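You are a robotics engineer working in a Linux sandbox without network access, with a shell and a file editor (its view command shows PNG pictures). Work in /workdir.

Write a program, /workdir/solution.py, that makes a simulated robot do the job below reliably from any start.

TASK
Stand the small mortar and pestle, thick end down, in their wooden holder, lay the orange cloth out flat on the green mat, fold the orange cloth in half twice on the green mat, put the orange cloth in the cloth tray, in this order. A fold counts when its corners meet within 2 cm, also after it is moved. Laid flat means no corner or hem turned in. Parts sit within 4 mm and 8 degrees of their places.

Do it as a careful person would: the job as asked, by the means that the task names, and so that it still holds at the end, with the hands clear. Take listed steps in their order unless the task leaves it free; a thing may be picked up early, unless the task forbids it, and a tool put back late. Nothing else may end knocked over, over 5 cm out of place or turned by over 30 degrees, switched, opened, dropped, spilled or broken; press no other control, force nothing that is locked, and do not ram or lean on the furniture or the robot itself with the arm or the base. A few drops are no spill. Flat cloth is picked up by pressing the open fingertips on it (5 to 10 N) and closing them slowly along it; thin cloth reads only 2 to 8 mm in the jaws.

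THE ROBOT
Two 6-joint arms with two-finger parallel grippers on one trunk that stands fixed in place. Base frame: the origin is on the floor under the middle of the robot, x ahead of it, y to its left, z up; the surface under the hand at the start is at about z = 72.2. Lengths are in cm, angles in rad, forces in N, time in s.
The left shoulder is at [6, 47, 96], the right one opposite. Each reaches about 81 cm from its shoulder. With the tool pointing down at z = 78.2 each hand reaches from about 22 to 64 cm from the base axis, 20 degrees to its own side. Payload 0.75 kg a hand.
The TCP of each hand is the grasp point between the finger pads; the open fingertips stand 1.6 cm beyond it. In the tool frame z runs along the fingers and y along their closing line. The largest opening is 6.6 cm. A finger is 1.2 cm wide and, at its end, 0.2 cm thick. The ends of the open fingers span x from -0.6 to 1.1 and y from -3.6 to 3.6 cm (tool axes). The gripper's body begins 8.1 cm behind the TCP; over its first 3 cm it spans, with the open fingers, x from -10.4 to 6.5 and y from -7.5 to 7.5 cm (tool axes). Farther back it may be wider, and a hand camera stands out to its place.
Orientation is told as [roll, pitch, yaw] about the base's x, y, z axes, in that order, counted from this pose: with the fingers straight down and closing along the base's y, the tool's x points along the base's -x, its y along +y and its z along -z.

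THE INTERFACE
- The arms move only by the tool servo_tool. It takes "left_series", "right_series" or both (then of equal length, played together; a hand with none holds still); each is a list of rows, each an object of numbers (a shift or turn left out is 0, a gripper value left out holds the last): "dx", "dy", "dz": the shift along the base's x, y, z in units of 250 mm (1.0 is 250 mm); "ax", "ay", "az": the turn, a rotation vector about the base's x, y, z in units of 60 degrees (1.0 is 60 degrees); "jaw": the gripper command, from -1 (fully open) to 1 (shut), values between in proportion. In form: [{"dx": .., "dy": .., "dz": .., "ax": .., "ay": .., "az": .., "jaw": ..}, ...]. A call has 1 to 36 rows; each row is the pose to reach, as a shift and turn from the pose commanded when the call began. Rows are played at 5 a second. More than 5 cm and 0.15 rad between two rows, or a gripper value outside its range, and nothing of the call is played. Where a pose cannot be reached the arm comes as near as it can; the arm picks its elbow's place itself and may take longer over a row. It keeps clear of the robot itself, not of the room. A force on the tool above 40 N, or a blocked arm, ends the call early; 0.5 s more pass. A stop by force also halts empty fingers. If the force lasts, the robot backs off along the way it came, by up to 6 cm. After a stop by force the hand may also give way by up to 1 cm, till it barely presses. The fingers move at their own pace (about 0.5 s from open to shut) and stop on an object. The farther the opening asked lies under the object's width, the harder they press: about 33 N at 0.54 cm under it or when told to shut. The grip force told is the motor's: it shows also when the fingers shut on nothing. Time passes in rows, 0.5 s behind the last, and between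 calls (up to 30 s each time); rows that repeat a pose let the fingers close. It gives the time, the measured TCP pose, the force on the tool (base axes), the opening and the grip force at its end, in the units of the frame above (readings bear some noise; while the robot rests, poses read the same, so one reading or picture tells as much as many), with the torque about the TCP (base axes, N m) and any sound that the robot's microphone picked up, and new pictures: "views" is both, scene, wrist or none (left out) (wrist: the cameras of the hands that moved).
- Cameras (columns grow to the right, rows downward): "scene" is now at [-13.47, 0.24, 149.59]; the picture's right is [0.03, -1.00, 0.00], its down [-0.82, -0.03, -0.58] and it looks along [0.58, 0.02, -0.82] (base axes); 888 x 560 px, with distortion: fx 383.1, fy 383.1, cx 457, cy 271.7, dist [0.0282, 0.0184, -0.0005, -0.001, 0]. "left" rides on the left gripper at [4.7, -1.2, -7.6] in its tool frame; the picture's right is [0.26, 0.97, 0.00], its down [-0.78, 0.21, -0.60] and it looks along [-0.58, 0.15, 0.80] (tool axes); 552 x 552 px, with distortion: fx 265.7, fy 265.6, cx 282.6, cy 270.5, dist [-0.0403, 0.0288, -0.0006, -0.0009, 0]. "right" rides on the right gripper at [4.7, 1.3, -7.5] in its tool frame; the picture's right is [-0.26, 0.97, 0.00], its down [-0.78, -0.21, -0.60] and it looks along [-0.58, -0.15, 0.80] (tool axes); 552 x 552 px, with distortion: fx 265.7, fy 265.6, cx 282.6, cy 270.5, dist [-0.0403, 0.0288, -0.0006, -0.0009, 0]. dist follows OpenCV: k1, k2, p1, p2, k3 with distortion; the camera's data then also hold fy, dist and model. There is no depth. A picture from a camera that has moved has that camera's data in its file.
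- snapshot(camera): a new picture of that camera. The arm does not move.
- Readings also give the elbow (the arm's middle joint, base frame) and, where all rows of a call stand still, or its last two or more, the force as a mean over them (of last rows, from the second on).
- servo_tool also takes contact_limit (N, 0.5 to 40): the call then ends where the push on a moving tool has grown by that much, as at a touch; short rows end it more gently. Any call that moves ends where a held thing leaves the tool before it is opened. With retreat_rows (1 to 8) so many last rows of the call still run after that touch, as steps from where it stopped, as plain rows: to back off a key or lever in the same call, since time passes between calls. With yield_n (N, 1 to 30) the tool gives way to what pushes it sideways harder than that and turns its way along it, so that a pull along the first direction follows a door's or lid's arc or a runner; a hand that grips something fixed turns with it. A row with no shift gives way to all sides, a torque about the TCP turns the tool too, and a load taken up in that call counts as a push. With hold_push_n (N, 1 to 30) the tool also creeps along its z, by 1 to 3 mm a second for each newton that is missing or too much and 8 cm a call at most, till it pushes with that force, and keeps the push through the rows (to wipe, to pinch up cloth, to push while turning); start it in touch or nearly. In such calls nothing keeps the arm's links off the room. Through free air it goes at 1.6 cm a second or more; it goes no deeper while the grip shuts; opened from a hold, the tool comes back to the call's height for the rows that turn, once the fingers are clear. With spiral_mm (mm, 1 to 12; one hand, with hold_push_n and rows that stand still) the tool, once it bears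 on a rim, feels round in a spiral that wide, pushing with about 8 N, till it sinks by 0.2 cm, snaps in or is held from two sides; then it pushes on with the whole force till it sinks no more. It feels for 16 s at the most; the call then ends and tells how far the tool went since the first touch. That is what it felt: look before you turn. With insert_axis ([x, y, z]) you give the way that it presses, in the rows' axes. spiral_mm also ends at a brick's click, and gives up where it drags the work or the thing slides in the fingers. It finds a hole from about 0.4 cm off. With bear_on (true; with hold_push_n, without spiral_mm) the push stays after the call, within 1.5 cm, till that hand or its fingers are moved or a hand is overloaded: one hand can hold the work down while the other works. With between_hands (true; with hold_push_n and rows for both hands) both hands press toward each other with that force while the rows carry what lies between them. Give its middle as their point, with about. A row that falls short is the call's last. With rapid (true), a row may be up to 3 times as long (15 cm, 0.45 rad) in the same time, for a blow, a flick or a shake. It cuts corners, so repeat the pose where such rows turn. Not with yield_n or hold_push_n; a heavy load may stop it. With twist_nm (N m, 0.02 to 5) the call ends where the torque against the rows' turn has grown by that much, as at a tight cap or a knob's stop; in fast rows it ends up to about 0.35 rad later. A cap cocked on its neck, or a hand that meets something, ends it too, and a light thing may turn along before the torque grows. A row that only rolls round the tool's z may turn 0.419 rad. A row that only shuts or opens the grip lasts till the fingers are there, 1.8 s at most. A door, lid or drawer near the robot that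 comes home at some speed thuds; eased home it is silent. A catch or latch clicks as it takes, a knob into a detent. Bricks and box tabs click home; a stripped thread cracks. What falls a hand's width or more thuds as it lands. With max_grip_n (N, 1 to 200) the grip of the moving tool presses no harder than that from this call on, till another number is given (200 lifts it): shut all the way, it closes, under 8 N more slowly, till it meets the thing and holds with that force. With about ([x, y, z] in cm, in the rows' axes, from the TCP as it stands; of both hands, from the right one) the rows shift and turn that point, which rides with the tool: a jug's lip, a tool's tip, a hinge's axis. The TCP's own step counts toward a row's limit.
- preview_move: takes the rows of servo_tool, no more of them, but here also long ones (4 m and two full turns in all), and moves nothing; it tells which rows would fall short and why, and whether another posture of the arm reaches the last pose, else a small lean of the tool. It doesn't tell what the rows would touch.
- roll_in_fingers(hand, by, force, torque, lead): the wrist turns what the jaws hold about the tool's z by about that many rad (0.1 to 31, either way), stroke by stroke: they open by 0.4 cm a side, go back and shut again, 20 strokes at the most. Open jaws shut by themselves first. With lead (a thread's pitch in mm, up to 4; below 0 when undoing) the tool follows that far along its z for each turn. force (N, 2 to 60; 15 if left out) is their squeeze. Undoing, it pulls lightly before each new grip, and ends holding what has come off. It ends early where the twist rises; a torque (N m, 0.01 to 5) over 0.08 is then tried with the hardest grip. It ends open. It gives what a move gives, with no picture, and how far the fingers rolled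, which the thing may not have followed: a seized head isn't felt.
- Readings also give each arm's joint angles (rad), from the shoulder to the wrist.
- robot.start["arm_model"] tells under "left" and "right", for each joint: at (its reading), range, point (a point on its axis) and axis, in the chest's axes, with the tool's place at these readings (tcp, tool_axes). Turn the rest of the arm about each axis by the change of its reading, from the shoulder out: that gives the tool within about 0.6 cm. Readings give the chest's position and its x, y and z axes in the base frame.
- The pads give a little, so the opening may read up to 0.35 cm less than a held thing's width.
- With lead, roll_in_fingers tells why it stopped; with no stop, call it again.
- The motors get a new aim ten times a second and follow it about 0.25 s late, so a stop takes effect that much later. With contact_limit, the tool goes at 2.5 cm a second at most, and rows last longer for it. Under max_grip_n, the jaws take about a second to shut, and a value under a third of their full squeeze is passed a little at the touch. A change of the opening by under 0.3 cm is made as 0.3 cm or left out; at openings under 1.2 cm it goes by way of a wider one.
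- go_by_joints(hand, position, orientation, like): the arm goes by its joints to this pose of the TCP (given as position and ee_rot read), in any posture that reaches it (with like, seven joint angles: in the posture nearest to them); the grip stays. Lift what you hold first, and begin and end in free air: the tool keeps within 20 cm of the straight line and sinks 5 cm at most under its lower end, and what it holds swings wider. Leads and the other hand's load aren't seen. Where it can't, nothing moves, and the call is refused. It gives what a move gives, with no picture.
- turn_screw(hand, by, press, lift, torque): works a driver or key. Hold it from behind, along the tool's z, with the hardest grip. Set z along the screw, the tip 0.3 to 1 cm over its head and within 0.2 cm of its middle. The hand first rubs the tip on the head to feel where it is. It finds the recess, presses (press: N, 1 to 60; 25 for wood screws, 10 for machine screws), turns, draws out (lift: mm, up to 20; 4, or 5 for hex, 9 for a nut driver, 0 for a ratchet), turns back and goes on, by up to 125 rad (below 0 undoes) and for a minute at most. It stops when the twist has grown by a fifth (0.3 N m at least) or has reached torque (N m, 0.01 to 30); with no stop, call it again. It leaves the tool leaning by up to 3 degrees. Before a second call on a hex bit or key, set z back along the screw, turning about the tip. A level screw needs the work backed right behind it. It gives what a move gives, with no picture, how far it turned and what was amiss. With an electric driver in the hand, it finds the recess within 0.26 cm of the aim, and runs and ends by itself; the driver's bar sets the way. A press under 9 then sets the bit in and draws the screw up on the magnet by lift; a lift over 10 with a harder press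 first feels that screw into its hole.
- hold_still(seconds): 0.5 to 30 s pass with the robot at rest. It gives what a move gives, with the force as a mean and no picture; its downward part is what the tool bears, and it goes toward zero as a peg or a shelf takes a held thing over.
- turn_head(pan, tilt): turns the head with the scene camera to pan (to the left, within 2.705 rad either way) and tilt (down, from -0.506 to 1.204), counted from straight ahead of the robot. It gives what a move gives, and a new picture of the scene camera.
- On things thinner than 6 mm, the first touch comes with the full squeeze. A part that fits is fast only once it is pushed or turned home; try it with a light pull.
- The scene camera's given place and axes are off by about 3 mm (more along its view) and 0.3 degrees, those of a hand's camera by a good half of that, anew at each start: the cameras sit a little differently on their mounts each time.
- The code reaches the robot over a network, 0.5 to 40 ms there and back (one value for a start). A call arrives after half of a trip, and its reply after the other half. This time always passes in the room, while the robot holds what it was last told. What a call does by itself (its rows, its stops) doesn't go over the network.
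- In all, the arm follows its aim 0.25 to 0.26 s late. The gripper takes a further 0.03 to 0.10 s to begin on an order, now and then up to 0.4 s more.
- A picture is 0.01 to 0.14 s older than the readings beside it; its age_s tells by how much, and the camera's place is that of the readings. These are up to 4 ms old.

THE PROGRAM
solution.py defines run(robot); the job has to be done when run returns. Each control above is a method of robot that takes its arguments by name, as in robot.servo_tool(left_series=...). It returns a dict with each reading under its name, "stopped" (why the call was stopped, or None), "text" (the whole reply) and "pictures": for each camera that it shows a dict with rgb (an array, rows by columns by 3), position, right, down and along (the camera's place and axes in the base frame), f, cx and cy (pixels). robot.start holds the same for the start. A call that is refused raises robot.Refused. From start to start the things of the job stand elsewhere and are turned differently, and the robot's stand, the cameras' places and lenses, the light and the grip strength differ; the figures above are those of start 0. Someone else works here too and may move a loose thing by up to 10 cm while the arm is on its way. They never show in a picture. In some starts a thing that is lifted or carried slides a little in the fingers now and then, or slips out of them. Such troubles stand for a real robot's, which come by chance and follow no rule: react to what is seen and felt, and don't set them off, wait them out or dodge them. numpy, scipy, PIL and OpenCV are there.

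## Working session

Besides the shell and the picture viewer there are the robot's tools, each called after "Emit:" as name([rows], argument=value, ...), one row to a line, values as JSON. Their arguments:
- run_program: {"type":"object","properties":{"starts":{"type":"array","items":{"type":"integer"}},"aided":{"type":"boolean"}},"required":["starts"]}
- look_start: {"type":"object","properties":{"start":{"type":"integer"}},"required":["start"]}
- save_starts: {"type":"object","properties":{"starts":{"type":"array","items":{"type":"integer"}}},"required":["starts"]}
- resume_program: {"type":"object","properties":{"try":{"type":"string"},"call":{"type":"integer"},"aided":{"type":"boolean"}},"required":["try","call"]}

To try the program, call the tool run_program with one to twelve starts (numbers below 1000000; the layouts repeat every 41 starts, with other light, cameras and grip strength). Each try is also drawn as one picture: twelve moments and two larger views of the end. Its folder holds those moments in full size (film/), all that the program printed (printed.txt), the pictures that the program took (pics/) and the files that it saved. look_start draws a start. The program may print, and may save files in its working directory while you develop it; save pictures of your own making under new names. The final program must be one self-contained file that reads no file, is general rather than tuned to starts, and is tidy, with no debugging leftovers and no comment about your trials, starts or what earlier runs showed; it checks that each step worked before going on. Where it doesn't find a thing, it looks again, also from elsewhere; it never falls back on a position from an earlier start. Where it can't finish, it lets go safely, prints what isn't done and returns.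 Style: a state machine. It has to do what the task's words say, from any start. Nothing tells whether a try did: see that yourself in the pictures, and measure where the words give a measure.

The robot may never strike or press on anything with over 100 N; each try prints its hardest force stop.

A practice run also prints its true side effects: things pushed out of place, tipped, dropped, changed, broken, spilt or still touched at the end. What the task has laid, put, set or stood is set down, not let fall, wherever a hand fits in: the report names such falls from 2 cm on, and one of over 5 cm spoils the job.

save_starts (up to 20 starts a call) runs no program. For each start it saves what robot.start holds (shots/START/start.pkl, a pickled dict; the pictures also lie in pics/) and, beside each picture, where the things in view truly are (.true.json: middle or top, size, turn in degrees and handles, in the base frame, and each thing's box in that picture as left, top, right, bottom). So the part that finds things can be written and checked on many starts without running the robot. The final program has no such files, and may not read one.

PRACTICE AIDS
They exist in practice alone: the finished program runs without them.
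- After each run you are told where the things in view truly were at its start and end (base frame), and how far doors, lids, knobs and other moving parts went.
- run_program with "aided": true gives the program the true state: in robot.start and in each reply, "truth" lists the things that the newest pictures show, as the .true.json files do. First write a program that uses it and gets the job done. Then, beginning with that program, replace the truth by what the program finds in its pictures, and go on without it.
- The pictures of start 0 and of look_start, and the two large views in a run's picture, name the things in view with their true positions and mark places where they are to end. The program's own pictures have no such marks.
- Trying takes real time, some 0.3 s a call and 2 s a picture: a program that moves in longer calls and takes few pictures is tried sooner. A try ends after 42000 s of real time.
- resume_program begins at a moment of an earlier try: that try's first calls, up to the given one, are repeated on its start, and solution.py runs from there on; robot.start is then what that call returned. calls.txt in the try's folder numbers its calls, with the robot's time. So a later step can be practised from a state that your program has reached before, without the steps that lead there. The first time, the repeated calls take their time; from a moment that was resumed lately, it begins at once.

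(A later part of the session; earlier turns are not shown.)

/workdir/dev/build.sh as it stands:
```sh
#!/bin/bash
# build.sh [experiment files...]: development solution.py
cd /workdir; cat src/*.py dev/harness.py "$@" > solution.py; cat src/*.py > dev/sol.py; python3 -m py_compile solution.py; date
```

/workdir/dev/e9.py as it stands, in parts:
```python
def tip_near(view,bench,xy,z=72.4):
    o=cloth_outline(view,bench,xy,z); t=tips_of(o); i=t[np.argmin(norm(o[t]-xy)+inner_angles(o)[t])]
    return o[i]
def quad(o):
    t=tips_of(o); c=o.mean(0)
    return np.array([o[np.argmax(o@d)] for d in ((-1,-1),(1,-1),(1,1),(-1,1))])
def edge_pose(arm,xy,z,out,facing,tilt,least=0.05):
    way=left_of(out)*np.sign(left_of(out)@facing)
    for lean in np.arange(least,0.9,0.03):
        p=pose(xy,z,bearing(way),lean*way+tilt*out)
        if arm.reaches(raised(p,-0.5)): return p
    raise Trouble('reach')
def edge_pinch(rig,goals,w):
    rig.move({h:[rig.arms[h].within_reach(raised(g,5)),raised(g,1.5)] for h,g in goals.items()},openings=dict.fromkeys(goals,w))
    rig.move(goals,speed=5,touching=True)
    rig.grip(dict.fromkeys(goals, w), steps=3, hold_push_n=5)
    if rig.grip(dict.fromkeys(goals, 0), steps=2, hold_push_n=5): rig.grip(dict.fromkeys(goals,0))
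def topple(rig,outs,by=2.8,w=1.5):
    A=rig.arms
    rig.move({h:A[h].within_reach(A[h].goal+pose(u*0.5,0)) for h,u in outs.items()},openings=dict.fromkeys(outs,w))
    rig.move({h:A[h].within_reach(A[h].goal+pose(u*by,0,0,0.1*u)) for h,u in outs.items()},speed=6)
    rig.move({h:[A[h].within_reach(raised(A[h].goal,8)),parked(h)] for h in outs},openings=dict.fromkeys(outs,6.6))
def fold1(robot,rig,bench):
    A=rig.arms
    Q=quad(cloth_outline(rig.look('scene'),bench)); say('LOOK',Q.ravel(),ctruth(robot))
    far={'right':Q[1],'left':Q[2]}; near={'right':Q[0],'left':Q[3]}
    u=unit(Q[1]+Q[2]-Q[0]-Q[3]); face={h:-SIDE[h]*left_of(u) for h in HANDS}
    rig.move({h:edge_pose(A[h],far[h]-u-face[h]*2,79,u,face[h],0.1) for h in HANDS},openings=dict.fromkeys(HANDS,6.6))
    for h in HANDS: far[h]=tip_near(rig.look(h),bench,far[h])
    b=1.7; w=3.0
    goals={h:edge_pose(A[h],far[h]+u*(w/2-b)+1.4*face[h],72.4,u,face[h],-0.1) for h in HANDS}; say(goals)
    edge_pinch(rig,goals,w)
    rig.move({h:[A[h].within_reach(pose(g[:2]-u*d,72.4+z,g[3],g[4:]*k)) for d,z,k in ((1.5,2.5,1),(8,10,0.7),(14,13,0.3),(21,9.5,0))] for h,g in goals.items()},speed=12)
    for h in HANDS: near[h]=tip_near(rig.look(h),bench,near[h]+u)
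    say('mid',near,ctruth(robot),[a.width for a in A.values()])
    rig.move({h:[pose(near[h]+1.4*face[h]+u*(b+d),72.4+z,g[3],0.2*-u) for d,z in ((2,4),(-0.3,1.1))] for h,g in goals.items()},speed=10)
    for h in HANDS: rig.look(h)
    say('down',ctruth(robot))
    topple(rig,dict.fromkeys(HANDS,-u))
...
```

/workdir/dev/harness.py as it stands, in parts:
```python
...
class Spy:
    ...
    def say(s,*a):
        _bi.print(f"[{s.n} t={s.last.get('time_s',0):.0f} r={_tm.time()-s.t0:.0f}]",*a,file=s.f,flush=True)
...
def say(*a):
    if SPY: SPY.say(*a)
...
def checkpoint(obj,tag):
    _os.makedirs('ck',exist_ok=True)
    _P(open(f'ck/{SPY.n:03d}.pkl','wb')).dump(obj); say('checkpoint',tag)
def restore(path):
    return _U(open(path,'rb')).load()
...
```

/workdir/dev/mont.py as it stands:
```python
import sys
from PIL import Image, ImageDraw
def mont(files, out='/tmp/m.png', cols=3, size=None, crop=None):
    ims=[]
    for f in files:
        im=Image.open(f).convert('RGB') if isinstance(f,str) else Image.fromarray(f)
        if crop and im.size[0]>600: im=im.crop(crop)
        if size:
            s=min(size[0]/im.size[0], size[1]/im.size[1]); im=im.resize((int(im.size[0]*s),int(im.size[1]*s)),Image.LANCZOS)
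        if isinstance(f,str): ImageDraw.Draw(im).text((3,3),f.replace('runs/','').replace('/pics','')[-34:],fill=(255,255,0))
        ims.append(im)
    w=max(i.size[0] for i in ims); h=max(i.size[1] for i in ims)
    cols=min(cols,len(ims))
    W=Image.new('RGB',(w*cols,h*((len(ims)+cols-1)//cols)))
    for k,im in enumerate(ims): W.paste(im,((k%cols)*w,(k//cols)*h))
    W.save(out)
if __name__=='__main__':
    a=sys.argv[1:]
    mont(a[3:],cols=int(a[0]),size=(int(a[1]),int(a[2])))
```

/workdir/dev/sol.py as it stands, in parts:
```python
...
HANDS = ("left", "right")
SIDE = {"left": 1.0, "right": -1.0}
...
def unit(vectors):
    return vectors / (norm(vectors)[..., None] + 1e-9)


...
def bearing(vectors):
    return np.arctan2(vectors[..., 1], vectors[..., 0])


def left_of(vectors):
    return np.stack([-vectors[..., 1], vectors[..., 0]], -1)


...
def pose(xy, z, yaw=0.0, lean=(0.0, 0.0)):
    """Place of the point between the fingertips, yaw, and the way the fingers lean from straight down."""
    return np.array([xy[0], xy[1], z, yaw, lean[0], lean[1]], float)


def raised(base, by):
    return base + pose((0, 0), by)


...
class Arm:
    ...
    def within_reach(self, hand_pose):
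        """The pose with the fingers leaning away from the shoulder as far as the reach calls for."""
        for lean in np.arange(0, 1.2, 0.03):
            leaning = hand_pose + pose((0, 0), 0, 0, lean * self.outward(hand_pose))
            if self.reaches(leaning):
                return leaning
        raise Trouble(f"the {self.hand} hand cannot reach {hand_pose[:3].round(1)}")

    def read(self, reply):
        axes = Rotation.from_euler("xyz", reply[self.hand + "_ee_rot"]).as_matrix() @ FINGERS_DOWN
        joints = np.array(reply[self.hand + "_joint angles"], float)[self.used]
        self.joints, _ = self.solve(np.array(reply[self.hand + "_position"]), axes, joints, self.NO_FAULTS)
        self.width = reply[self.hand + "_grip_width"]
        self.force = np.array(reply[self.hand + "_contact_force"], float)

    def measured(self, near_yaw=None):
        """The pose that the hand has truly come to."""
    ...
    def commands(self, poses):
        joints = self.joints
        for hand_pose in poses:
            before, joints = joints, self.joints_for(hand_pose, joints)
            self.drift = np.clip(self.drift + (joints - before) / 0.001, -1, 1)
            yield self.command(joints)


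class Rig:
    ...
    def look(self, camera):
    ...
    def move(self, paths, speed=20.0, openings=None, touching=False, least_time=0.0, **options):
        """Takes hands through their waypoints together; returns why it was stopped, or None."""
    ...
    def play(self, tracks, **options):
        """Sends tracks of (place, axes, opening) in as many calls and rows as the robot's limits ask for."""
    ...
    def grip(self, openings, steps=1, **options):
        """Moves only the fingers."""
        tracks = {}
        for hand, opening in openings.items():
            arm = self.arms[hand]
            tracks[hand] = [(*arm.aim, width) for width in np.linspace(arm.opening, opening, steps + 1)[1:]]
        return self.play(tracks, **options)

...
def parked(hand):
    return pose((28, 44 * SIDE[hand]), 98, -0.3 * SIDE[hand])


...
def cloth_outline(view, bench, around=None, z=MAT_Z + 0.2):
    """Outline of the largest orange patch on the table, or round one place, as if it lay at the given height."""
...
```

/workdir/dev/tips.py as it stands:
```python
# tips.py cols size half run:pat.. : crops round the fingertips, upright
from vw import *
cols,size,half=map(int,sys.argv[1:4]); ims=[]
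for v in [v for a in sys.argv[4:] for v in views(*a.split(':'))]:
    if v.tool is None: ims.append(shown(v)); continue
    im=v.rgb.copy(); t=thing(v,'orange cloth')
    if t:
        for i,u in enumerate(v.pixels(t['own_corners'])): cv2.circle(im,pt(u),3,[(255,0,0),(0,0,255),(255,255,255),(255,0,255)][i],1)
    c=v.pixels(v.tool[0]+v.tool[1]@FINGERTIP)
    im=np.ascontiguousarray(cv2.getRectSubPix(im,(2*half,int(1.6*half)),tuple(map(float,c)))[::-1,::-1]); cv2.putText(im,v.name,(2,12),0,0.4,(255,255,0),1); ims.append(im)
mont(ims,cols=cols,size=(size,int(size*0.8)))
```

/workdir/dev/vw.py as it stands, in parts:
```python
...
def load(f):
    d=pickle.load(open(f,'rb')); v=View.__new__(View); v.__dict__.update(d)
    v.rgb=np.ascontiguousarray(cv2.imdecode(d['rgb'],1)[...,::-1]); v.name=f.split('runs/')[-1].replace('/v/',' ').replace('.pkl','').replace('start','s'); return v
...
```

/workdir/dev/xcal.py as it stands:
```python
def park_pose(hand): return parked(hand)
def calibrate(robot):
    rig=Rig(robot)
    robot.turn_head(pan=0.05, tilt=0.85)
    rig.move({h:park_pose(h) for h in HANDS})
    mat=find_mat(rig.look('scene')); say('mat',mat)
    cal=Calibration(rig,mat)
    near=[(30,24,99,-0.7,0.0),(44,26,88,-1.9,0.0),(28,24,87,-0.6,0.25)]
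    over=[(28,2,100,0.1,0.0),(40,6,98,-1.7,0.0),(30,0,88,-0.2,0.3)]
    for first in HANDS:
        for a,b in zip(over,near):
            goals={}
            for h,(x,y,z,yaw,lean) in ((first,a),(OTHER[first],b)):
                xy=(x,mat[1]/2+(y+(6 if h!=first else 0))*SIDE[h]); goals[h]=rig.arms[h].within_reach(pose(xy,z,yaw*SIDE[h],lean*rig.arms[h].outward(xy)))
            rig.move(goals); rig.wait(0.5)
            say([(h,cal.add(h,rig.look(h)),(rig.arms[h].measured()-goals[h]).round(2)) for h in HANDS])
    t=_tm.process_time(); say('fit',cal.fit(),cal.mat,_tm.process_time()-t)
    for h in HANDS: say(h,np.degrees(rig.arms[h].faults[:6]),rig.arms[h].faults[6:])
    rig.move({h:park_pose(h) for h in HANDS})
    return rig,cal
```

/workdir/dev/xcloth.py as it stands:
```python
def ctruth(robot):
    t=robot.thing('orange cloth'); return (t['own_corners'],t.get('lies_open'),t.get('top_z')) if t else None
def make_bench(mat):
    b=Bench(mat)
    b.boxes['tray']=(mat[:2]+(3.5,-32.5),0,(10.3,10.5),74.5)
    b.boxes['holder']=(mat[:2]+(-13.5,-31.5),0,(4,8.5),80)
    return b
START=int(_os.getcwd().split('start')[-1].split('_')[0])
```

Emit:
resume_program(try="009_start16", call=64, aided=true)

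```text
start 16: the program ran to its end; ended at 160 s after 29 calls; force stops 0; side effects: mc cloth is still touched; picture: runs/013_start16/film.png
truly, at the start (base frame, cm): small cream mortar middle [24.8, 31.3, 73.7], turned -21.0 degrees; small cream pestle middle [26.2, 41.0, 75.5], turned 66.0 degrees; orange cloth middle [40.8, 33.9, 74.3], its own corners [[47.3, 31.9, 72.1], [40.1, 25.5, 72.1], [39.6, 29.5, 78.6], [41.8, 47.0, 72.2]], 22% lying open; green mat top [36.5, -2.0, 72.2], turned -90.0 degrees; cloth tray top [40.0, -34.5, 72.4], turned -90.0 degrees
truly, at the end (base frame, cm): small cream mortar middle [24.8, 31.3, 73.7], turned -21.0 degrees; small cream pestle middle [26.2, 41.0, 75.5], turned 66.0 degrees; orange cloth middle [34.7, -9.7, 72.9], its own corners [[27.8, -19.0, 72.3], [26.8, -18.0, 72.5], [31.5, -20.4, 74.3], [27.0, -1.3, 72.3]], 32% lying open; green mat top [36.5, -2.0, 72.2], turned -90.0 degrees; cloth tray top [40.0, -34.5, 72.4], turned -90.0 degrees; cloth tray middle [40.0, -34.5, 73.2], turned -90.0 degrees; wooden mortar holder middle [23.0, -33.5, 73.7], turned -90.0 degrees; leaflet middle [71.1, 1.0, 85.3], turned 90.0 degrees
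t,rig,bench); carry(robot,rig,bench)
                            ~~~~~^^^^^^^^^^^^^^^^^
  File "solution.py", line 842, in fold2
    topple(rig,{h:-u},w=1.8)
    ~~~~~~^^^^^^^^^^^^^^^^^^
  File "solution.py", line 809, in topple
    rig.move({h:A[h].within_reach(A[h].goal+pose(u*0.5,0)) for h,u in outs.items()},openings=dict.fromkeys(outs,w))
                ~~~~~~~~~~~~~~~~~^^^^^^^^^^^^^^^^^^^^^^^^^
  File "solution.py", line 204, in within_reach
    raise Trouble(f"the {self.hand} hand cannot reach {hand_pose[:3].round(1)}")
<run_path>.Trouble: the left hand cannot reach [ 37.3 -18.9  74. ]
```

```bash
cd /workdir; dev/lg '013*' . 220; rm /tmp/m.png; python3 dev/vw.py 6 260 '013_start16:*'
```

```text
== 013_start16
[1 t=124 r=1] LOOK [ 27.28 -18.39 58.63 -17.23 57.79 13.81 27.15 12.17] [[26.2, -17.7, 73.0], [56.9, -16.5, 73.8], [56.0, 14.6, 73.8], [26.0, 12.8, 72.3]], 0.99, 73.8
[4 t=128 r=5] {'left': [56.81, 11.74, 72.4 , -1.53, -0.07, -0.65], 'right': [ 56.97, -15.84, 72.4 , 1.62, -0.12, 0.46]}
[11 t=137 r=32] mid {'right': [ 28.88, -19.3 ], 'left': [28.78, 11.51]} [[28.5, -18.7, 73.0], [35.6, -15.3, 83.2], [35.1, 12.3, 83.1], [28.1, 12.2, 72.3]], 0.49, 83.2 [0.18, 0.18]
[14 t=140 r=40] down [[28.0, -19.3, 72.4], [29.9, -16.5, 75.6], [29.5, 12.1, 74.8], [27.9, 12.3, 72.3]], 0.5, 75.6
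[18 t=146 r=51] LOOK [ 28.01 -18.96 44.09 -20.1 44.57 11.63 28.77 11.75] [[27.9, -19.1, 72.5], [26.9, -18.1, 72.6], [27.7, 12.5, 72.6], [27.9, 12.4, 72.3]], 0.52, 73.9
[18 t=146 r=51] checkpoint f1
[27 t=157 r=71] mid [ 30.27 -19.83] [[27.8, -19.0, 72.5], [26.9, -18.0, 72.5], [27.8, -9.0, 81.1], [27.8, 9.0, 74.5]], 0.39, 81.9 0.18
[29 t=160 r=82] down [[27.8, -19.0, 72.3], [26.8, -18.0, 72.5], [31.5, -20.4, 74.3], [27.0, -1.3, 72.3]], 0.32, 75.0 [ 37.3 -18.37 74. -0.02 0.29 -0.82]
[29 t=160 r=82] Traceback most recent call last:
 File "solution.py", line 758, in run
 try: mainSPY
 ~~~~^^^^^
 File "solution.py", line 862, in main
 fold1robot,rig,bench; fold2robot,rig,bench; carryrobot,rig,bench
 ~~~~~^^^^^^^^^^^^^^^^^
 File "solution.py", line 842, in fold2
 topplerig,{h:-u},w=1.8
 ~~~~~~^^^^^^^^^^^^^^^^^^
 File "solution.py", line 809, in topple
 rig.move{h:A[h].within_reachA[h].goal+poseu*0.5,0 for h,u in outs.items},openings=dict.fromkeysouts,w
 ~~~~~~~~~~~~~~~~~^^^^^^^^^^^^^^^^^^^^^^^^^
 File "solution.py", line 204, in within_reach
 raise Troublef"the {self.hand} hand cannot reach {hand_pose[:3].round1}"
<run_path>.Trouble: the left hand cannot reach [ 37.3 -18.9 74. ]
[29 t=160 r=82] end
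```

View /tmp/m.png

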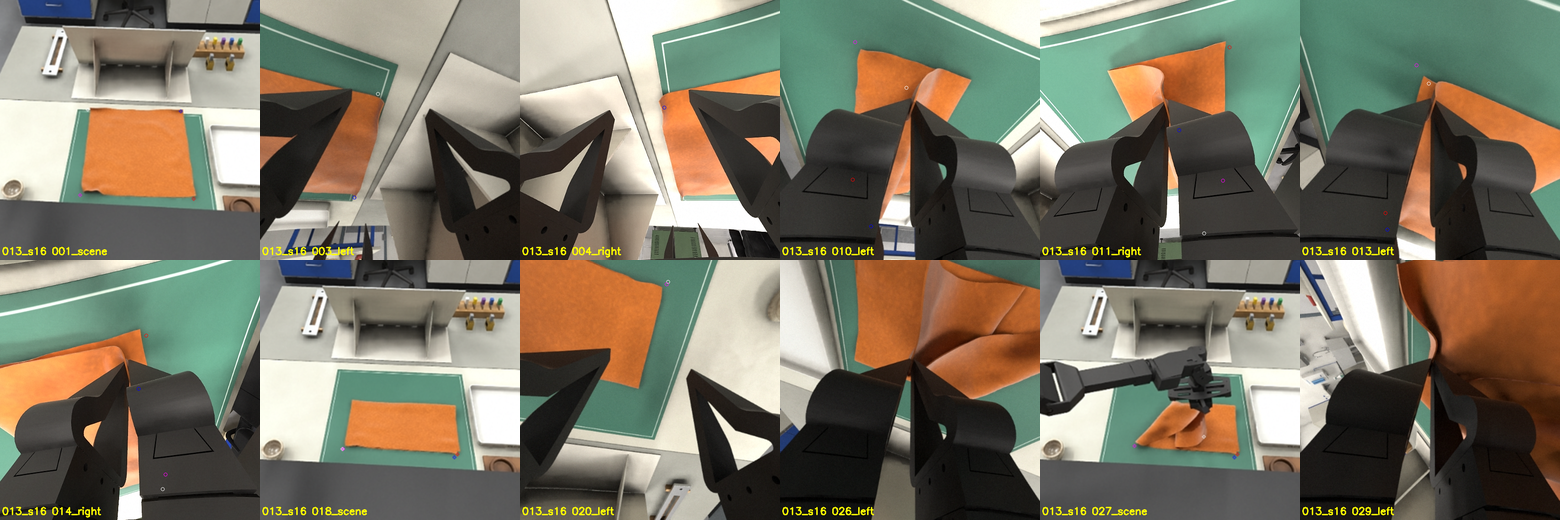

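```bash
cd /workdir && (head -3; echo; tail -14) < runs/013_start16/calls.txt | cut -c1-150; wc -l runs/013_start16/calls.txt
python3 - <<'E'
s=open('dev/e9.py').read()
s=s[:s.index("def fold1")]
s+='''
def scoop(rig,goals,outs,w,push=5,more=0.0):
    """goals: closed poses at the inner finger's place"""
    A=rig.arms
    at=lambda h,w_: goals[h]+pose(outs[h]*w_/2,goals[h][4:]@outs[h]*w_/2*0.5,0,-more*outs[h]*np.clip(1-w_/2,0,0.6)/0.6)
    rig.move({h:[A[h].within_reach(raised(at(h,w),4)),raised(at(h,w),1.5)] for h in goals},openings=dict.fromkeys(goals,w))
    rig.move({h:at(h,w) for h in goals},speed=5,touching=True)
    n=int(w/0.35); ws=np.r_[[w]*4,np.linspace(w,0,n+1)[1:],0,0]
    tr={h:[(*aim,w_) for aim,w_ in zip(A[h].commands([at(h,x) for x in np.r_[ws[1:],0]]),ws)] for h in goals}
    if rig.play(tr,hold_push_n=push): rig.grip(dict.fromkeys(goals,0))
    for h in goals: A[h].goal=at(h,0)
    say('scooped',[(A[h].measured()-A[h].goal,A[h].width,A[h].force) for h in goals])
def main(robot):
    rig,bench,held=restore('/workdir/runs/013_start16/ck/018.pkl'); A=rig.arms
    U={h:np.array([0,SIDE[h]]) for h in HANDS}; face=np.array([1.,0])
    for mode,x,b,tilt,more in (('s',36,2.2,0.2,0),('s',33,2.2,0.2,0.25),('s',38,2.8,0.17,0),('p',35,0,0,0)):
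        o=cloth_outline(rig.look('scene'),bench); o=o[abs(o[:,0]-x)<0.5]
        E={h:o[np.argmax(o@U[h])] for h in HANDS}
        rig.move({h:pose(E[h],80,0) for h in HANDS},openings=dict.fromkeys(HANDS,6.6))
        for h in HANDS:
            o=cloth_outline(rig.look(h),bench,E[h],72.5); o=o[abs(o[:,0]-x)<0.5]; E[h]=o[np.argmax(o@U[h])]
        if mode=='s':
            G={h:edge_pose(A[h],E[h]-U[h]*b,72.6,U[h],face,-tilt,0) for h in HANDS}
            scoop(rig,G,U,b+1.2,more=more)
        else:
            G={h:edge_pose(A[h],E[h]-U[h]*2.8,72.6,U[h],face,0,0) for h in HANDS}
            edge_pinch(rig,G,4.4)
        rig.move({h:[G[h]+pose(-U[h]*d,z) for d,z in ((1,2.5),(6,8))] for h in HANDS},speed=10)
        for h in HANDS: rig.look(h)
        say(mode,b,tilt,ctruth(robot),[a.width for a in A.values()])
        rig.move({h:pose(G[h][:2],73.6,G[h][3]) for h in HANDS},speed=10)
        topple(rig,U,by=3.2,w=1.8)
    rig.look('scene'); say(ctruth(robot))
'''
open('dev/e10.py','w').write(s)
E
dev/build.sh dev/xcal.py dev/xcloth.py dev/e10.py
```

```text
1 1.2 s turn_head
2 4.4 s servo_tool
3 4.4 s snapshot

80 142.4 s servo_tool
81 145.9 s servo_tool
82 145.9 s snapshot
83 148.9 s servo_tool
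84 148.9 s snapshot
85 150.7 s servo_tool
86 152.0 s servo_tool
87 153.1 s servo_tool
88 154.0 s servo_tool
89 157.3 s servo_tool
90 157.3 s snapshot
91 157.4 s snapshot
92 159.9 s servo_tool
93 159.9 s snapshot
93 runs/013_start16/calls.txt
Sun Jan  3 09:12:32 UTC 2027
```

Emit:
resume_program(try="013_start16", call=82, aided=true)

```text
start 16: the program ran to its end; ended at 239 s after 58 calls; force stops 0; side effects: none; picture: runs/014_start16/film.png
truly, at the start (base frame, cm): small cream mortar middle [24.8, 31.3, 73.7], turned -21.0 degrees; small cream pestle middle [26.2, 41.0, 75.5], turned 66.0 degrees; orange cloth middle [40.8, 33.9, 74.3], its own corners [[47.3, 31.9, 72.1], [40.1, 25.5, 72.1], [39.6, 29.5, 78.6], [41.8, 47.0, 72.2]], 22% lying open; green mat top [36.5, -2.0, 72.2], turned -90.0 degrees; cloth tray top [40.0, -34.5, 72.4], turned -90.0 degrees
truly, at the end (base frame, cm): small cream mortar middle [24.8, 31.3, 73.7], turned -21.0 degrees; small cream pestle middle [26.2, 41.0, 75.5], turned 66.0 degrees; orange cloth middle [34.7, -0.9, 72.7], its own corners [[28.1, -16.8, 72.4], [26.7, -15.7, 72.3], [28.3, 10.6, 72.3], [31.3, 7.6, 72.4]], 46% lying open; green mat top [36.5, -2.0, 72.2], turned -90.0 degrees; cloth tray top [40.0, -34.5, 72.4], turned -90.0 degrees; wooden mortar holder middle [23.0, -33.5, 73.7], turned -90.0 degrees; cloth tray middle [40.0, -34.5, 73.2], turned -90.0 degrees
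```

```bash
cd /workdir; dev/lg '014*' . 220; rm /tmp/m.png; python3 dev/tips.py 8 200 170 '014_start16:*left' '014_start16:*right' '014_start16:*scene'
```

```text
== 014_start16
[7 t=156 r=19] scooped [[ 0.4 , 0.01, 0.06, -0. , 0.01, -0. ], 0.18, [-2.9, 4.4, 8.6], [ 0.48, 0.15, -0.05, -0. , 0.01, 0.01], 0.62, [-4.5, -5.3, 9.9]]
[10 t=158 r=28] s 2.2 0.2 [[30.4, -16.3, 77.4], [30.3, -16.1, 76.9], [32.5, 9.4, 76.7], [27.9, 12.4, 72.3]], 0.4, 80.7 [0.18, 0.23]
[21 t=181 r=80] scooped [[ 0.57, -0.66, -0.01, 0.01, 0.02, -0.02], 0.42, [-1.2, 1.3, 9.8], [ 0.57, 0.19, -0.08, -0.01, 0.01, 0.01], 0.52, [-4.9, -4.9, 9.7]]
[24 t=183 r=89] s 2.2 0.2 [[28.2, -11.6, 80.6], [27.4, -12.0, 80.4], [31.4, 5.6, 75.7], [27.6, 11.1, 72.3]], 0.39, 80.7 [0.18, 0.26]
[35 t=205 r=139] scooped [[ 0.56, -0.17, 0.37, 0. , 0.01, -0. ], 0.55, [-4.7, 6.6, 7.8], [ 0.26, 0.1 , -0.15, -0. , 0. , 0. ], 0.29, [-6.3, -5.3, 8.9]]
[38 t=208 r=149] s 2.8 0.17 [[33.6, -15.7, 73.8], [32.7, -15.5, 73.3], [32.7, 6.8, 74.9], [34.1, 9.1, 73.9]], 0.31, 82.0 [0.26, 0.29]
[53 t=231 r=217] p 0 0 [[28.2, -17.3, 72.4], [26.8, -16.1, 72.3], [30.9, 4.7, 79.4], [32.2, 3.4, 77.0]], 0.37, 81.5 [0.44, 0.0]
[58 t=239 r=238] [[28.1, -16.8, 72.4], [26.7, -15.7, 72.3], [28.3, 10.6, 72.3], [31.3, 7.6, 72.4]], 0.46, 75.5
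[58 t=239 r=238] end
```

View /tmp/m.png

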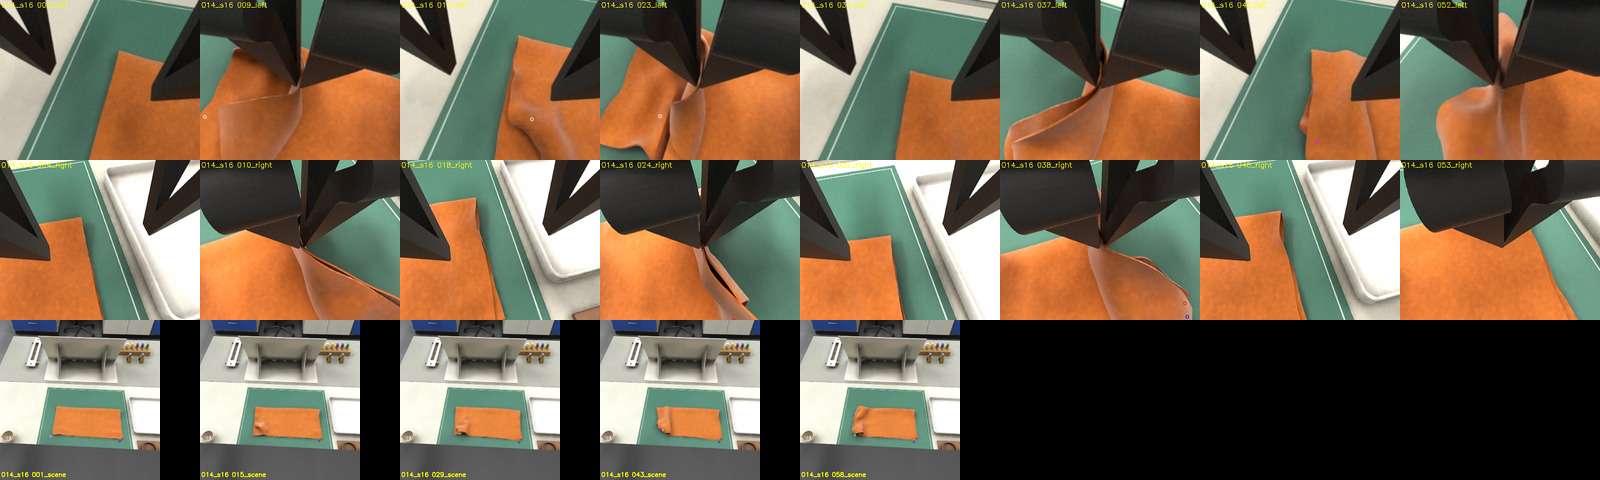

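```bash
cd /workdir
python3 - <<'E'
s=open('dev/e10.py').read()
s=s[:s.index("def main")]
open('dev/xscoop.py','w').write(s)
E
cat > dev/e11.py <<'E'
def main(robot):
    rig,bench,held=restore('/workdir/runs/013_start16/ck/018.pkl'); A=rig.arms
    P={'left':np.array([35,8.]),'right':np.array([35,-15.])}
    def at(h,d,z): return pose(P[h]+d,z,-SIDE[h]*1.57,(0,-SIDE[h]*0.3))
    rig.move({h:[at(h,0,78),at(h,0,74)] for h in HANDS},openings=dict.fromkeys(HANDS,0))
    rig.move({h:at(h,0,72.6) for h in HANDS},speed=5,touching=True)
    rig.grip(dict.fromkeys(HANDS,0),steps=3,hold_push_n=3)
    rig.move({h:at(h,np.array([-2,2.]),72.6) for h in HANDS},speed=4,touching=True,hold_push_n=3)
    say('dragged',ctruth(robot),[a.measured() for a in A.values()])
    rig.move({h:[at(h,np.array([-2,2.]),80),parked(h)] for h in HANDS},openings=dict.fromkeys(HANDS,6.6))
    h='right'
    Q=quad(cloth_outline(rig.look('scene'),bench)); say('LOOK',Q.ravel(),ctruth(robot))
    u=-unit(Q[2]+Q[3]-Q[0]-Q[1]); face=left_of(u)
    rig.move({h:pose(Q[0]+face*4,80,bearing(face))}); c=tip_near(rig.look(h),bench,Q[0]); b=2.6
    g=edge_pose(A[h],c+5.5*face-u*b,72.6,u,face,-0.15,0); scoop(rig,{h:g},{h:u},b+1.2)
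    rig.move({h:[A[h].within_reach(pose(g[:2]-u*d,72.4+z,g[3],g[4:]*k)) for d,z,k in ((1.5,3,1),)],'left':pose((40,8),80,-1.57,(0,-0.3))},speed=12)
    rig.look(h); rig.look('left')
    rig.move({h:[A[h].within_reach(pose(g[:2]-u*d,72.4+z,g[3],g[4:]*k)) for d,z,k in ((7,9.5,0.7),(13,12.5,0.3),(19,9.5,0))],'left':pose((40,26),80,-1.57,(0,-0.3))},speed=12)
    c=tip_near(rig.look(h),bench,Q[3]); rig.look('left'); say('mid',c,ctruth(robot),A[h].width)
    rig.move({h:[A[h].within_reach(pose(c+5.5*face+u*(b+d),72.6+z,g[3],0.2*-u)) for d,z in ((2,4.5),(-0.3,1.5))],'left':pose((40,31),80,-1.57,(0,-0.3))},speed=10)
    rig.look(h); rig.look('left'); say('down',ctruth(robot),A[h].goal)
    rig.move({'left':parked('left')})
    topple(rig,{h:-u},by=3.5,w=1.8)
    rig.move({'left':pose((36,6),80,-0.3,(-0.2,0))}); rig.look('left')
    rig.move({'left':parked('left')}); rig.look('scene'); say('LOOK',ctruth(robot)); checkpoint((rig,bench,[]),'f2')
E
dev/build.sh dev/xcal.py dev/xcloth.py dev/xscoop.py dev/e11.py
```

```text
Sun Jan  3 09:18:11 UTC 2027
```

Emit:
resume_program(try="013_start16", call=82, aided=true)

```text
start 16: the program ran to its end; ended at 175 s after 14 calls; force stops 0; side effects: mc cloth is still touched; picture: runs/015_start16/film.png
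truly, at the start (base frame, cm): small cream mortar middle [24.8, 31.3, 73.7], turned -21.0 degrees; small cream pestle middle [26.2, 41.0, 75.5], turned 66.0 degrees; orange cloth middle [40.8, 33.9, 74.3], its own corners [[47.3, 31.9, 72.1], [40.1, 25.5, 72.1], [39.6, 29.5, 78.6], [41.8, 47.0, 72.2]], 22% lying open; green mat top [36.5, -2.0, 72.2], turned -90.0 degrees; cloth tray top [40.0, -34.5, 72.4], turned -90.0 degrees
truly, at the end (base frame, cm): small cream mortar middle [24.8, 31.3, 73.7], turned -21.0 degrees; small cream pestle middle [26.2, 41.0, 75.5], turned 66.0 degrees; orange cloth middle [33.0, -1.0, 72.7], its own corners [[26.1, -14.6, 75.0], [25.6, -14.1, 76.4], [25.5, 14.1, 72.5], [25.7, 14.0, 72.3]], 48% lying open; green mat top [36.5, -2.0, 72.2], turned -90.0 degrees; cloth tray top [40.0, -34.5, 72.4], turned -90.0 degrees; wooden mortar holder middle [23.0, -33.5, 73.7], turned -90.0 degrees; cloth tray middle [40.0, -34.5, 73.2], turned -90.0 degrees; leaflet middle [71.1, 1.0, 85.3], turned 90.0 degrees
(pose(g[:2]-u*d,72.4+z,g[3],g[4:]*k)) for d,z,k in ((7,9.5,0.7),(13,12.5,0.3),(19,9.5,0))],'left':pose((40,26),80,-1.57,(0,-0.3))},speed=12)
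    ~~~~~~~~^^^^^^^^^^^^^^^^^^^^^^^^^^^^^^^^^^^^^^^^^^^^^^^^^^^^^^^^^^^^^^^^^^^^^^^^^^^^^^^^^^^^^^^^^^^^^^^^^^^^^^^^^^^^^^^^^^^^^^^^^^^^^^^^^^^^^^^^^^^^^^^^^^^^^^^^^^^^^^^^^^
  File "solution.py", line 279, in move
    steps = np.array([np.diff(path, axis=0) for path in paths.values()])
ValueError: setting an array element with a sequence. The requested array has an inhomogeneous shape after 1 dimensions. The detected shape was (2,) + inhomogeneous part.
```

```bash
cd /workdir; dev/lg '015*' . 220; rm /tmp/m.png; python3 dev/vw.py 5 300 '015_start16:*'
```

```text
== 015_start16
[4 t=153 r=13] dragged [[26.2, -16.8, 72.5], [25.3, -15.7, 72.5], [26.5, 13.8, 72.6], [26.7, 13.7, 72.3]], 0.5, 73.9 [[33.7 , 9.32, 72.69, -1.57, 0.02, -0.32], [ 33.49, -12.7 , 72.6 , 1.57, 0.02, 0.31]]
[6 t=157 r=19] LOOK [ 26.57 -17.42 41.89 -18.21 42.08 13.66 26.52 13.33] [[25.8, -16.9, 72.5], [24.9, -15.9, 72.6], [25.5, 14.1, 72.5], [25.7, 14.0, 72.3]], 0.51, 73.8
[11 t=171 r=44] scooped [[ 0.58, 0.04, 0.1 , -0.01, 0.01, 0.01], 0.65, [-3.9, -5. , 10.1]]
[14 t=175 r=60] Traceback most recent call last:
 File "solution.py", line 758, in run
 try: mainSPY
 ~~~~^^^^^
 File "solution.py", line 841, in main
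 rig.move{h:[A[h].within_reachposeg[:2]-u*d,72.4+z,g[3],g[4:]*k for d,z,k in 7,9.5,0.7,13,12.5,0.3,19,9.5,0],'left':pose40,26,80,-1.57,0,-0.3},speed=12
 ~~~~~~~~^^^^^^^^^^^^^^^^^^^^^^^^^^^^^^^^^^^^^^^^^^^^^^^^^^^^^^^^^^^^^^^^^^^^^^^^^^^^^^^^^^^^^^^^^^^^^^^^^^^^^^^^^^^^^^^^^^^^^^^^^^^^^^^^^^^^^^^^^^^^^^^^^^^^^^^^^^^^^^^^^^
 File "solution.py", line 279, in move
 steps = np.[np.diffpath, axis=0 for path in paths.values]
ValueError: setting an element with a sequence. The requested has an inhomogeneous shape after 1 dimensions. The detected shape was 2, + inhomogeneous part.
[14 t=175 r=60] end
```

View /tmp/m.png

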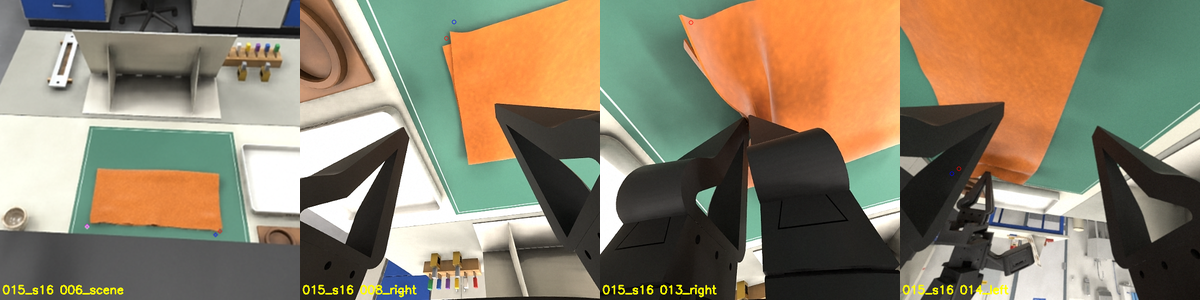

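```bash
cd /workdir && python3 - <<'E'
s=open('src/10_core.py').read()
s=s.replace('''        steps = np.array([np.diff(path''','''        longest = max(map(len, paths.values()))
        paths = {hand: np.pad(path, ((0, longest - len(path)), (0, 0)), "edge") for hand, path in paths.items()}
        steps = np.array([np.diff(path''')
open('src/10_core.py','w').write(s)
E
dev/build.sh dev/xcal.py dev/xcloth.py dev/xscoop.py dev/e11.py
```

```text
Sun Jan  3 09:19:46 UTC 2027
```

Emit:
resume_program(try="013_start16", call=82, aided=true)

```text
start 16: the program ran to its end; ended at 193 s after 28 calls; force stops 0; side effects: none; picture: runs/016_start16/film.png
truly, at the start (base frame, cm): small cream mortar middle [24.8, 31.3, 73.7], turned -21.0 degrees; small cream pestle middle [26.2, 41.0, 75.5], turned 66.0 degrees; orange cloth middle [40.8, 33.9, 74.3], its own corners [[47.3, 31.9, 72.1], [40.1, 25.5, 72.1], [39.6, 29.5, 78.6], [41.8, 47.0, 72.2]], 22% lying open; green mat top [36.5, -2.0, 72.2], turned -90.0 degrees; cloth tray top [40.0, -34.5, 72.4], turned -90.0 degrees
truly, at the end (base frame, cm): small cream mortar middle [24.8, 31.3, 73.7], turned -21.0 degrees; small cream pestle middle [26.2, 41.0, 75.5], turned 66.0 degrees; orange cloth middle [32.8, 6.9, 72.7], its own corners [[26.2, 12.8, 73.1], [24.9, 14.4, 72.5], [25.7, 14.4, 72.4], [25.8, 14.3, 72.3]], 27% lying open; green mat top [36.5, -2.0, 72.2], turned -90.0 degrees; cloth tray top [40.0, -34.5, 72.4], turned -90.0 degrees; wooden mortar holder middle [23.0, -33.5, 73.7], turned -90.0 degrees; cloth tray middle [40.0, -34.5, 73.2], turned -90.0 degrees
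```

```bash
cd /workdir; dev/lg '016*' . 220; rm /tmp/m.png; python3 dev/vw.py 4 370 '016_start16:01[5-9]*' '016_start16:0[23]*'
```

```text
== 016_start16
[4 t=153 r=13] dragged [[26.2, -16.7, 72.5], [25.2, -15.7, 72.5], [26.5, 13.8, 72.6], [26.7, 13.7, 72.3]], 0.5, 73.9 [[33.7 , 9.31, 72.69, -1.57, 0.02, -0.32], [ 33.45, -12.69, 72.6 , 1.57, 0.02, 0.31]]
[6 t=157 r=19] LOOK [ 26.27 -17.05 42.07 -18.13 42.15 13.64 26.58 13.3 ] [[25.7, -16.8, 72.5], [24.8, -15.8, 72.6], [25.6, 14.1, 72.6], [25.8, 14.0, 72.3]], 0.51, 73.8
[11 t=166 r=33] scooped [[ 0.55, 0.23, 0.44, -0.01, 0.01, 0.01], 0.31, [ 0.1, -0.9, 8.8]]
[17 t=174 r=61] mid [26.6 13.67] [[25.7, 4.2, 82.2], [25.0, 5.2, 82.9], [25.6, 14.2, 72.5], [25.8, 14.0, 72.3]], 0.28, 83.2 0.23
[20 t=176 r=70] down [[26.8, 12.4, 75.4], [25.5, 13.5, 75.3], [25.7, 14.4, 72.6], [25.8, 14.3, 72.3]], 0.27, 76.0 [32.09 11.33 74.1 -0.01 0.04 0.28]
[28 t=193 r=103] LOOK [[26.2, 12.8, 73.1], [24.9, 14.4, 72.5], [25.7, 14.4, 72.4], [25.8, 14.3, 72.3]], 0.27, 75.5
[28 t=193 r=103] checkpoint f2
[28 t=193 r=103] end
```

View /tmp/m.png

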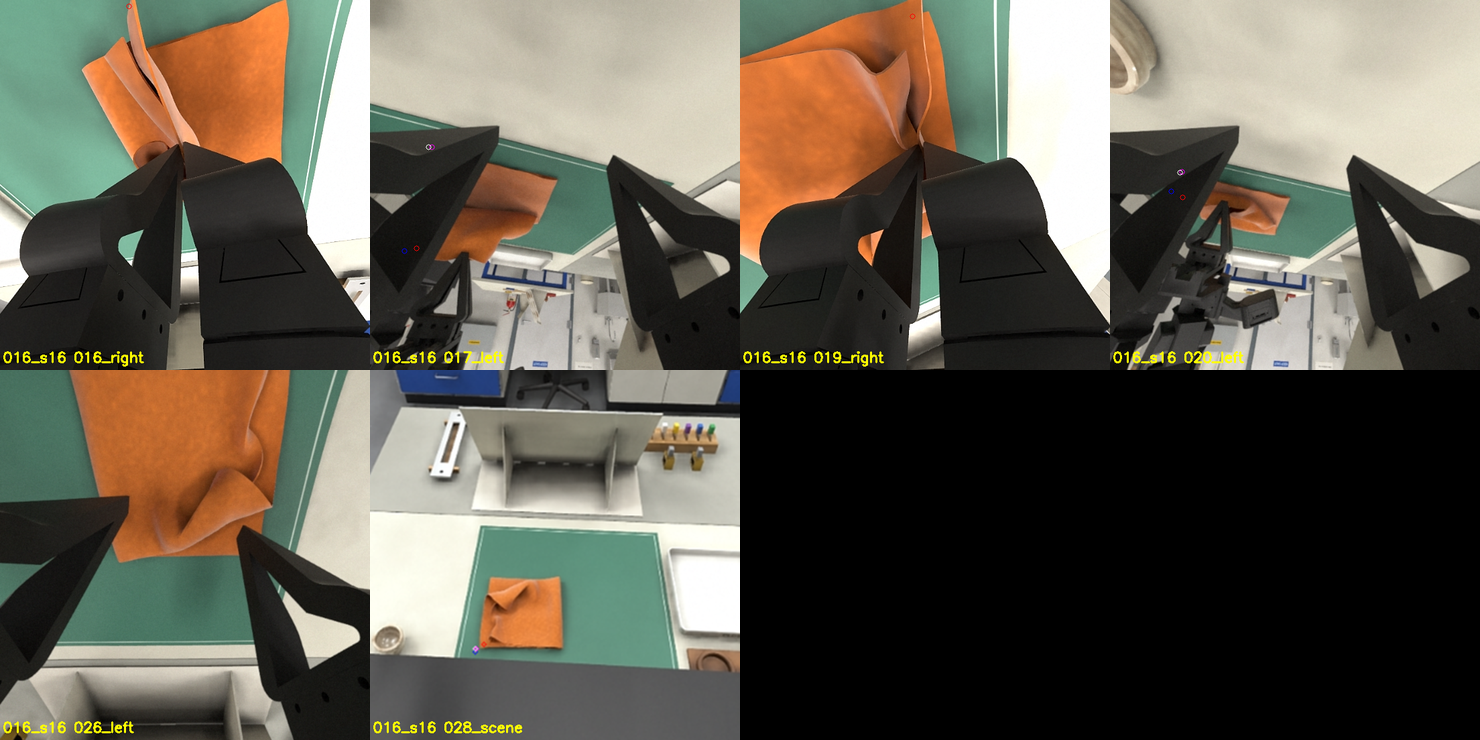

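```bash
cd /workdir
python3 - <<'E'
import pickle,json,glob
st=pickle.load(open('shots/4/start.pkl','rb')); print(st['arm_model']['left']['range'], st['arm_model']['right']['range'])
for f in glob.glob('shots/4/pics/*.true.json'):
    for t in json.load(open(f))['things']:
        if 'leaf' in t['name']: print(t)
E
```

```text
[[-3.05433, 3.05433], [-1.81514, 1.22173], [0.0, 0.0], [0.03491, 3.10669], [-3.05433, 3.05433], [-1.8326, 2.19911], [-3.05433, 3.05433]] [[-3.05433, 3.05433], [-1.81514, 1.22173], [0.0, 0.0], [0.03491, 3.10669], [-3.05433, 3.05433], [-1.8326, 2.19911], [-3.05433, 3.05433]]
{'name': 'leaflet', 'centre': [71.1, -4.0, 85.3], 'size': [42.0, 19.3, 26.5], 'yaw': 90.0, 'tilt': 0, 'foot_top_z': [72.0, 98.5], 'box': [309, 75, 517, 202]}
{'name': 'leaflet', 'centre': [71.1, -4.0, 85.3], 'size': [42.0, 19.3, 26.5], 'yaw': 90.0, 'tilt': 0, 'foot_top_z': [72.0, 98.5], 'box': [222, 271, 565, 537]}
{'name': 'leaflet', 'centre': [71.1, -4.0, 85.3], 'size': [42.0, 19.3, 26.5], 'yaw': 90.0, 'tilt': 0, 'foot_top_z': [72.0, 98.5], 'box': [-12, 189, 175, 492]}
```

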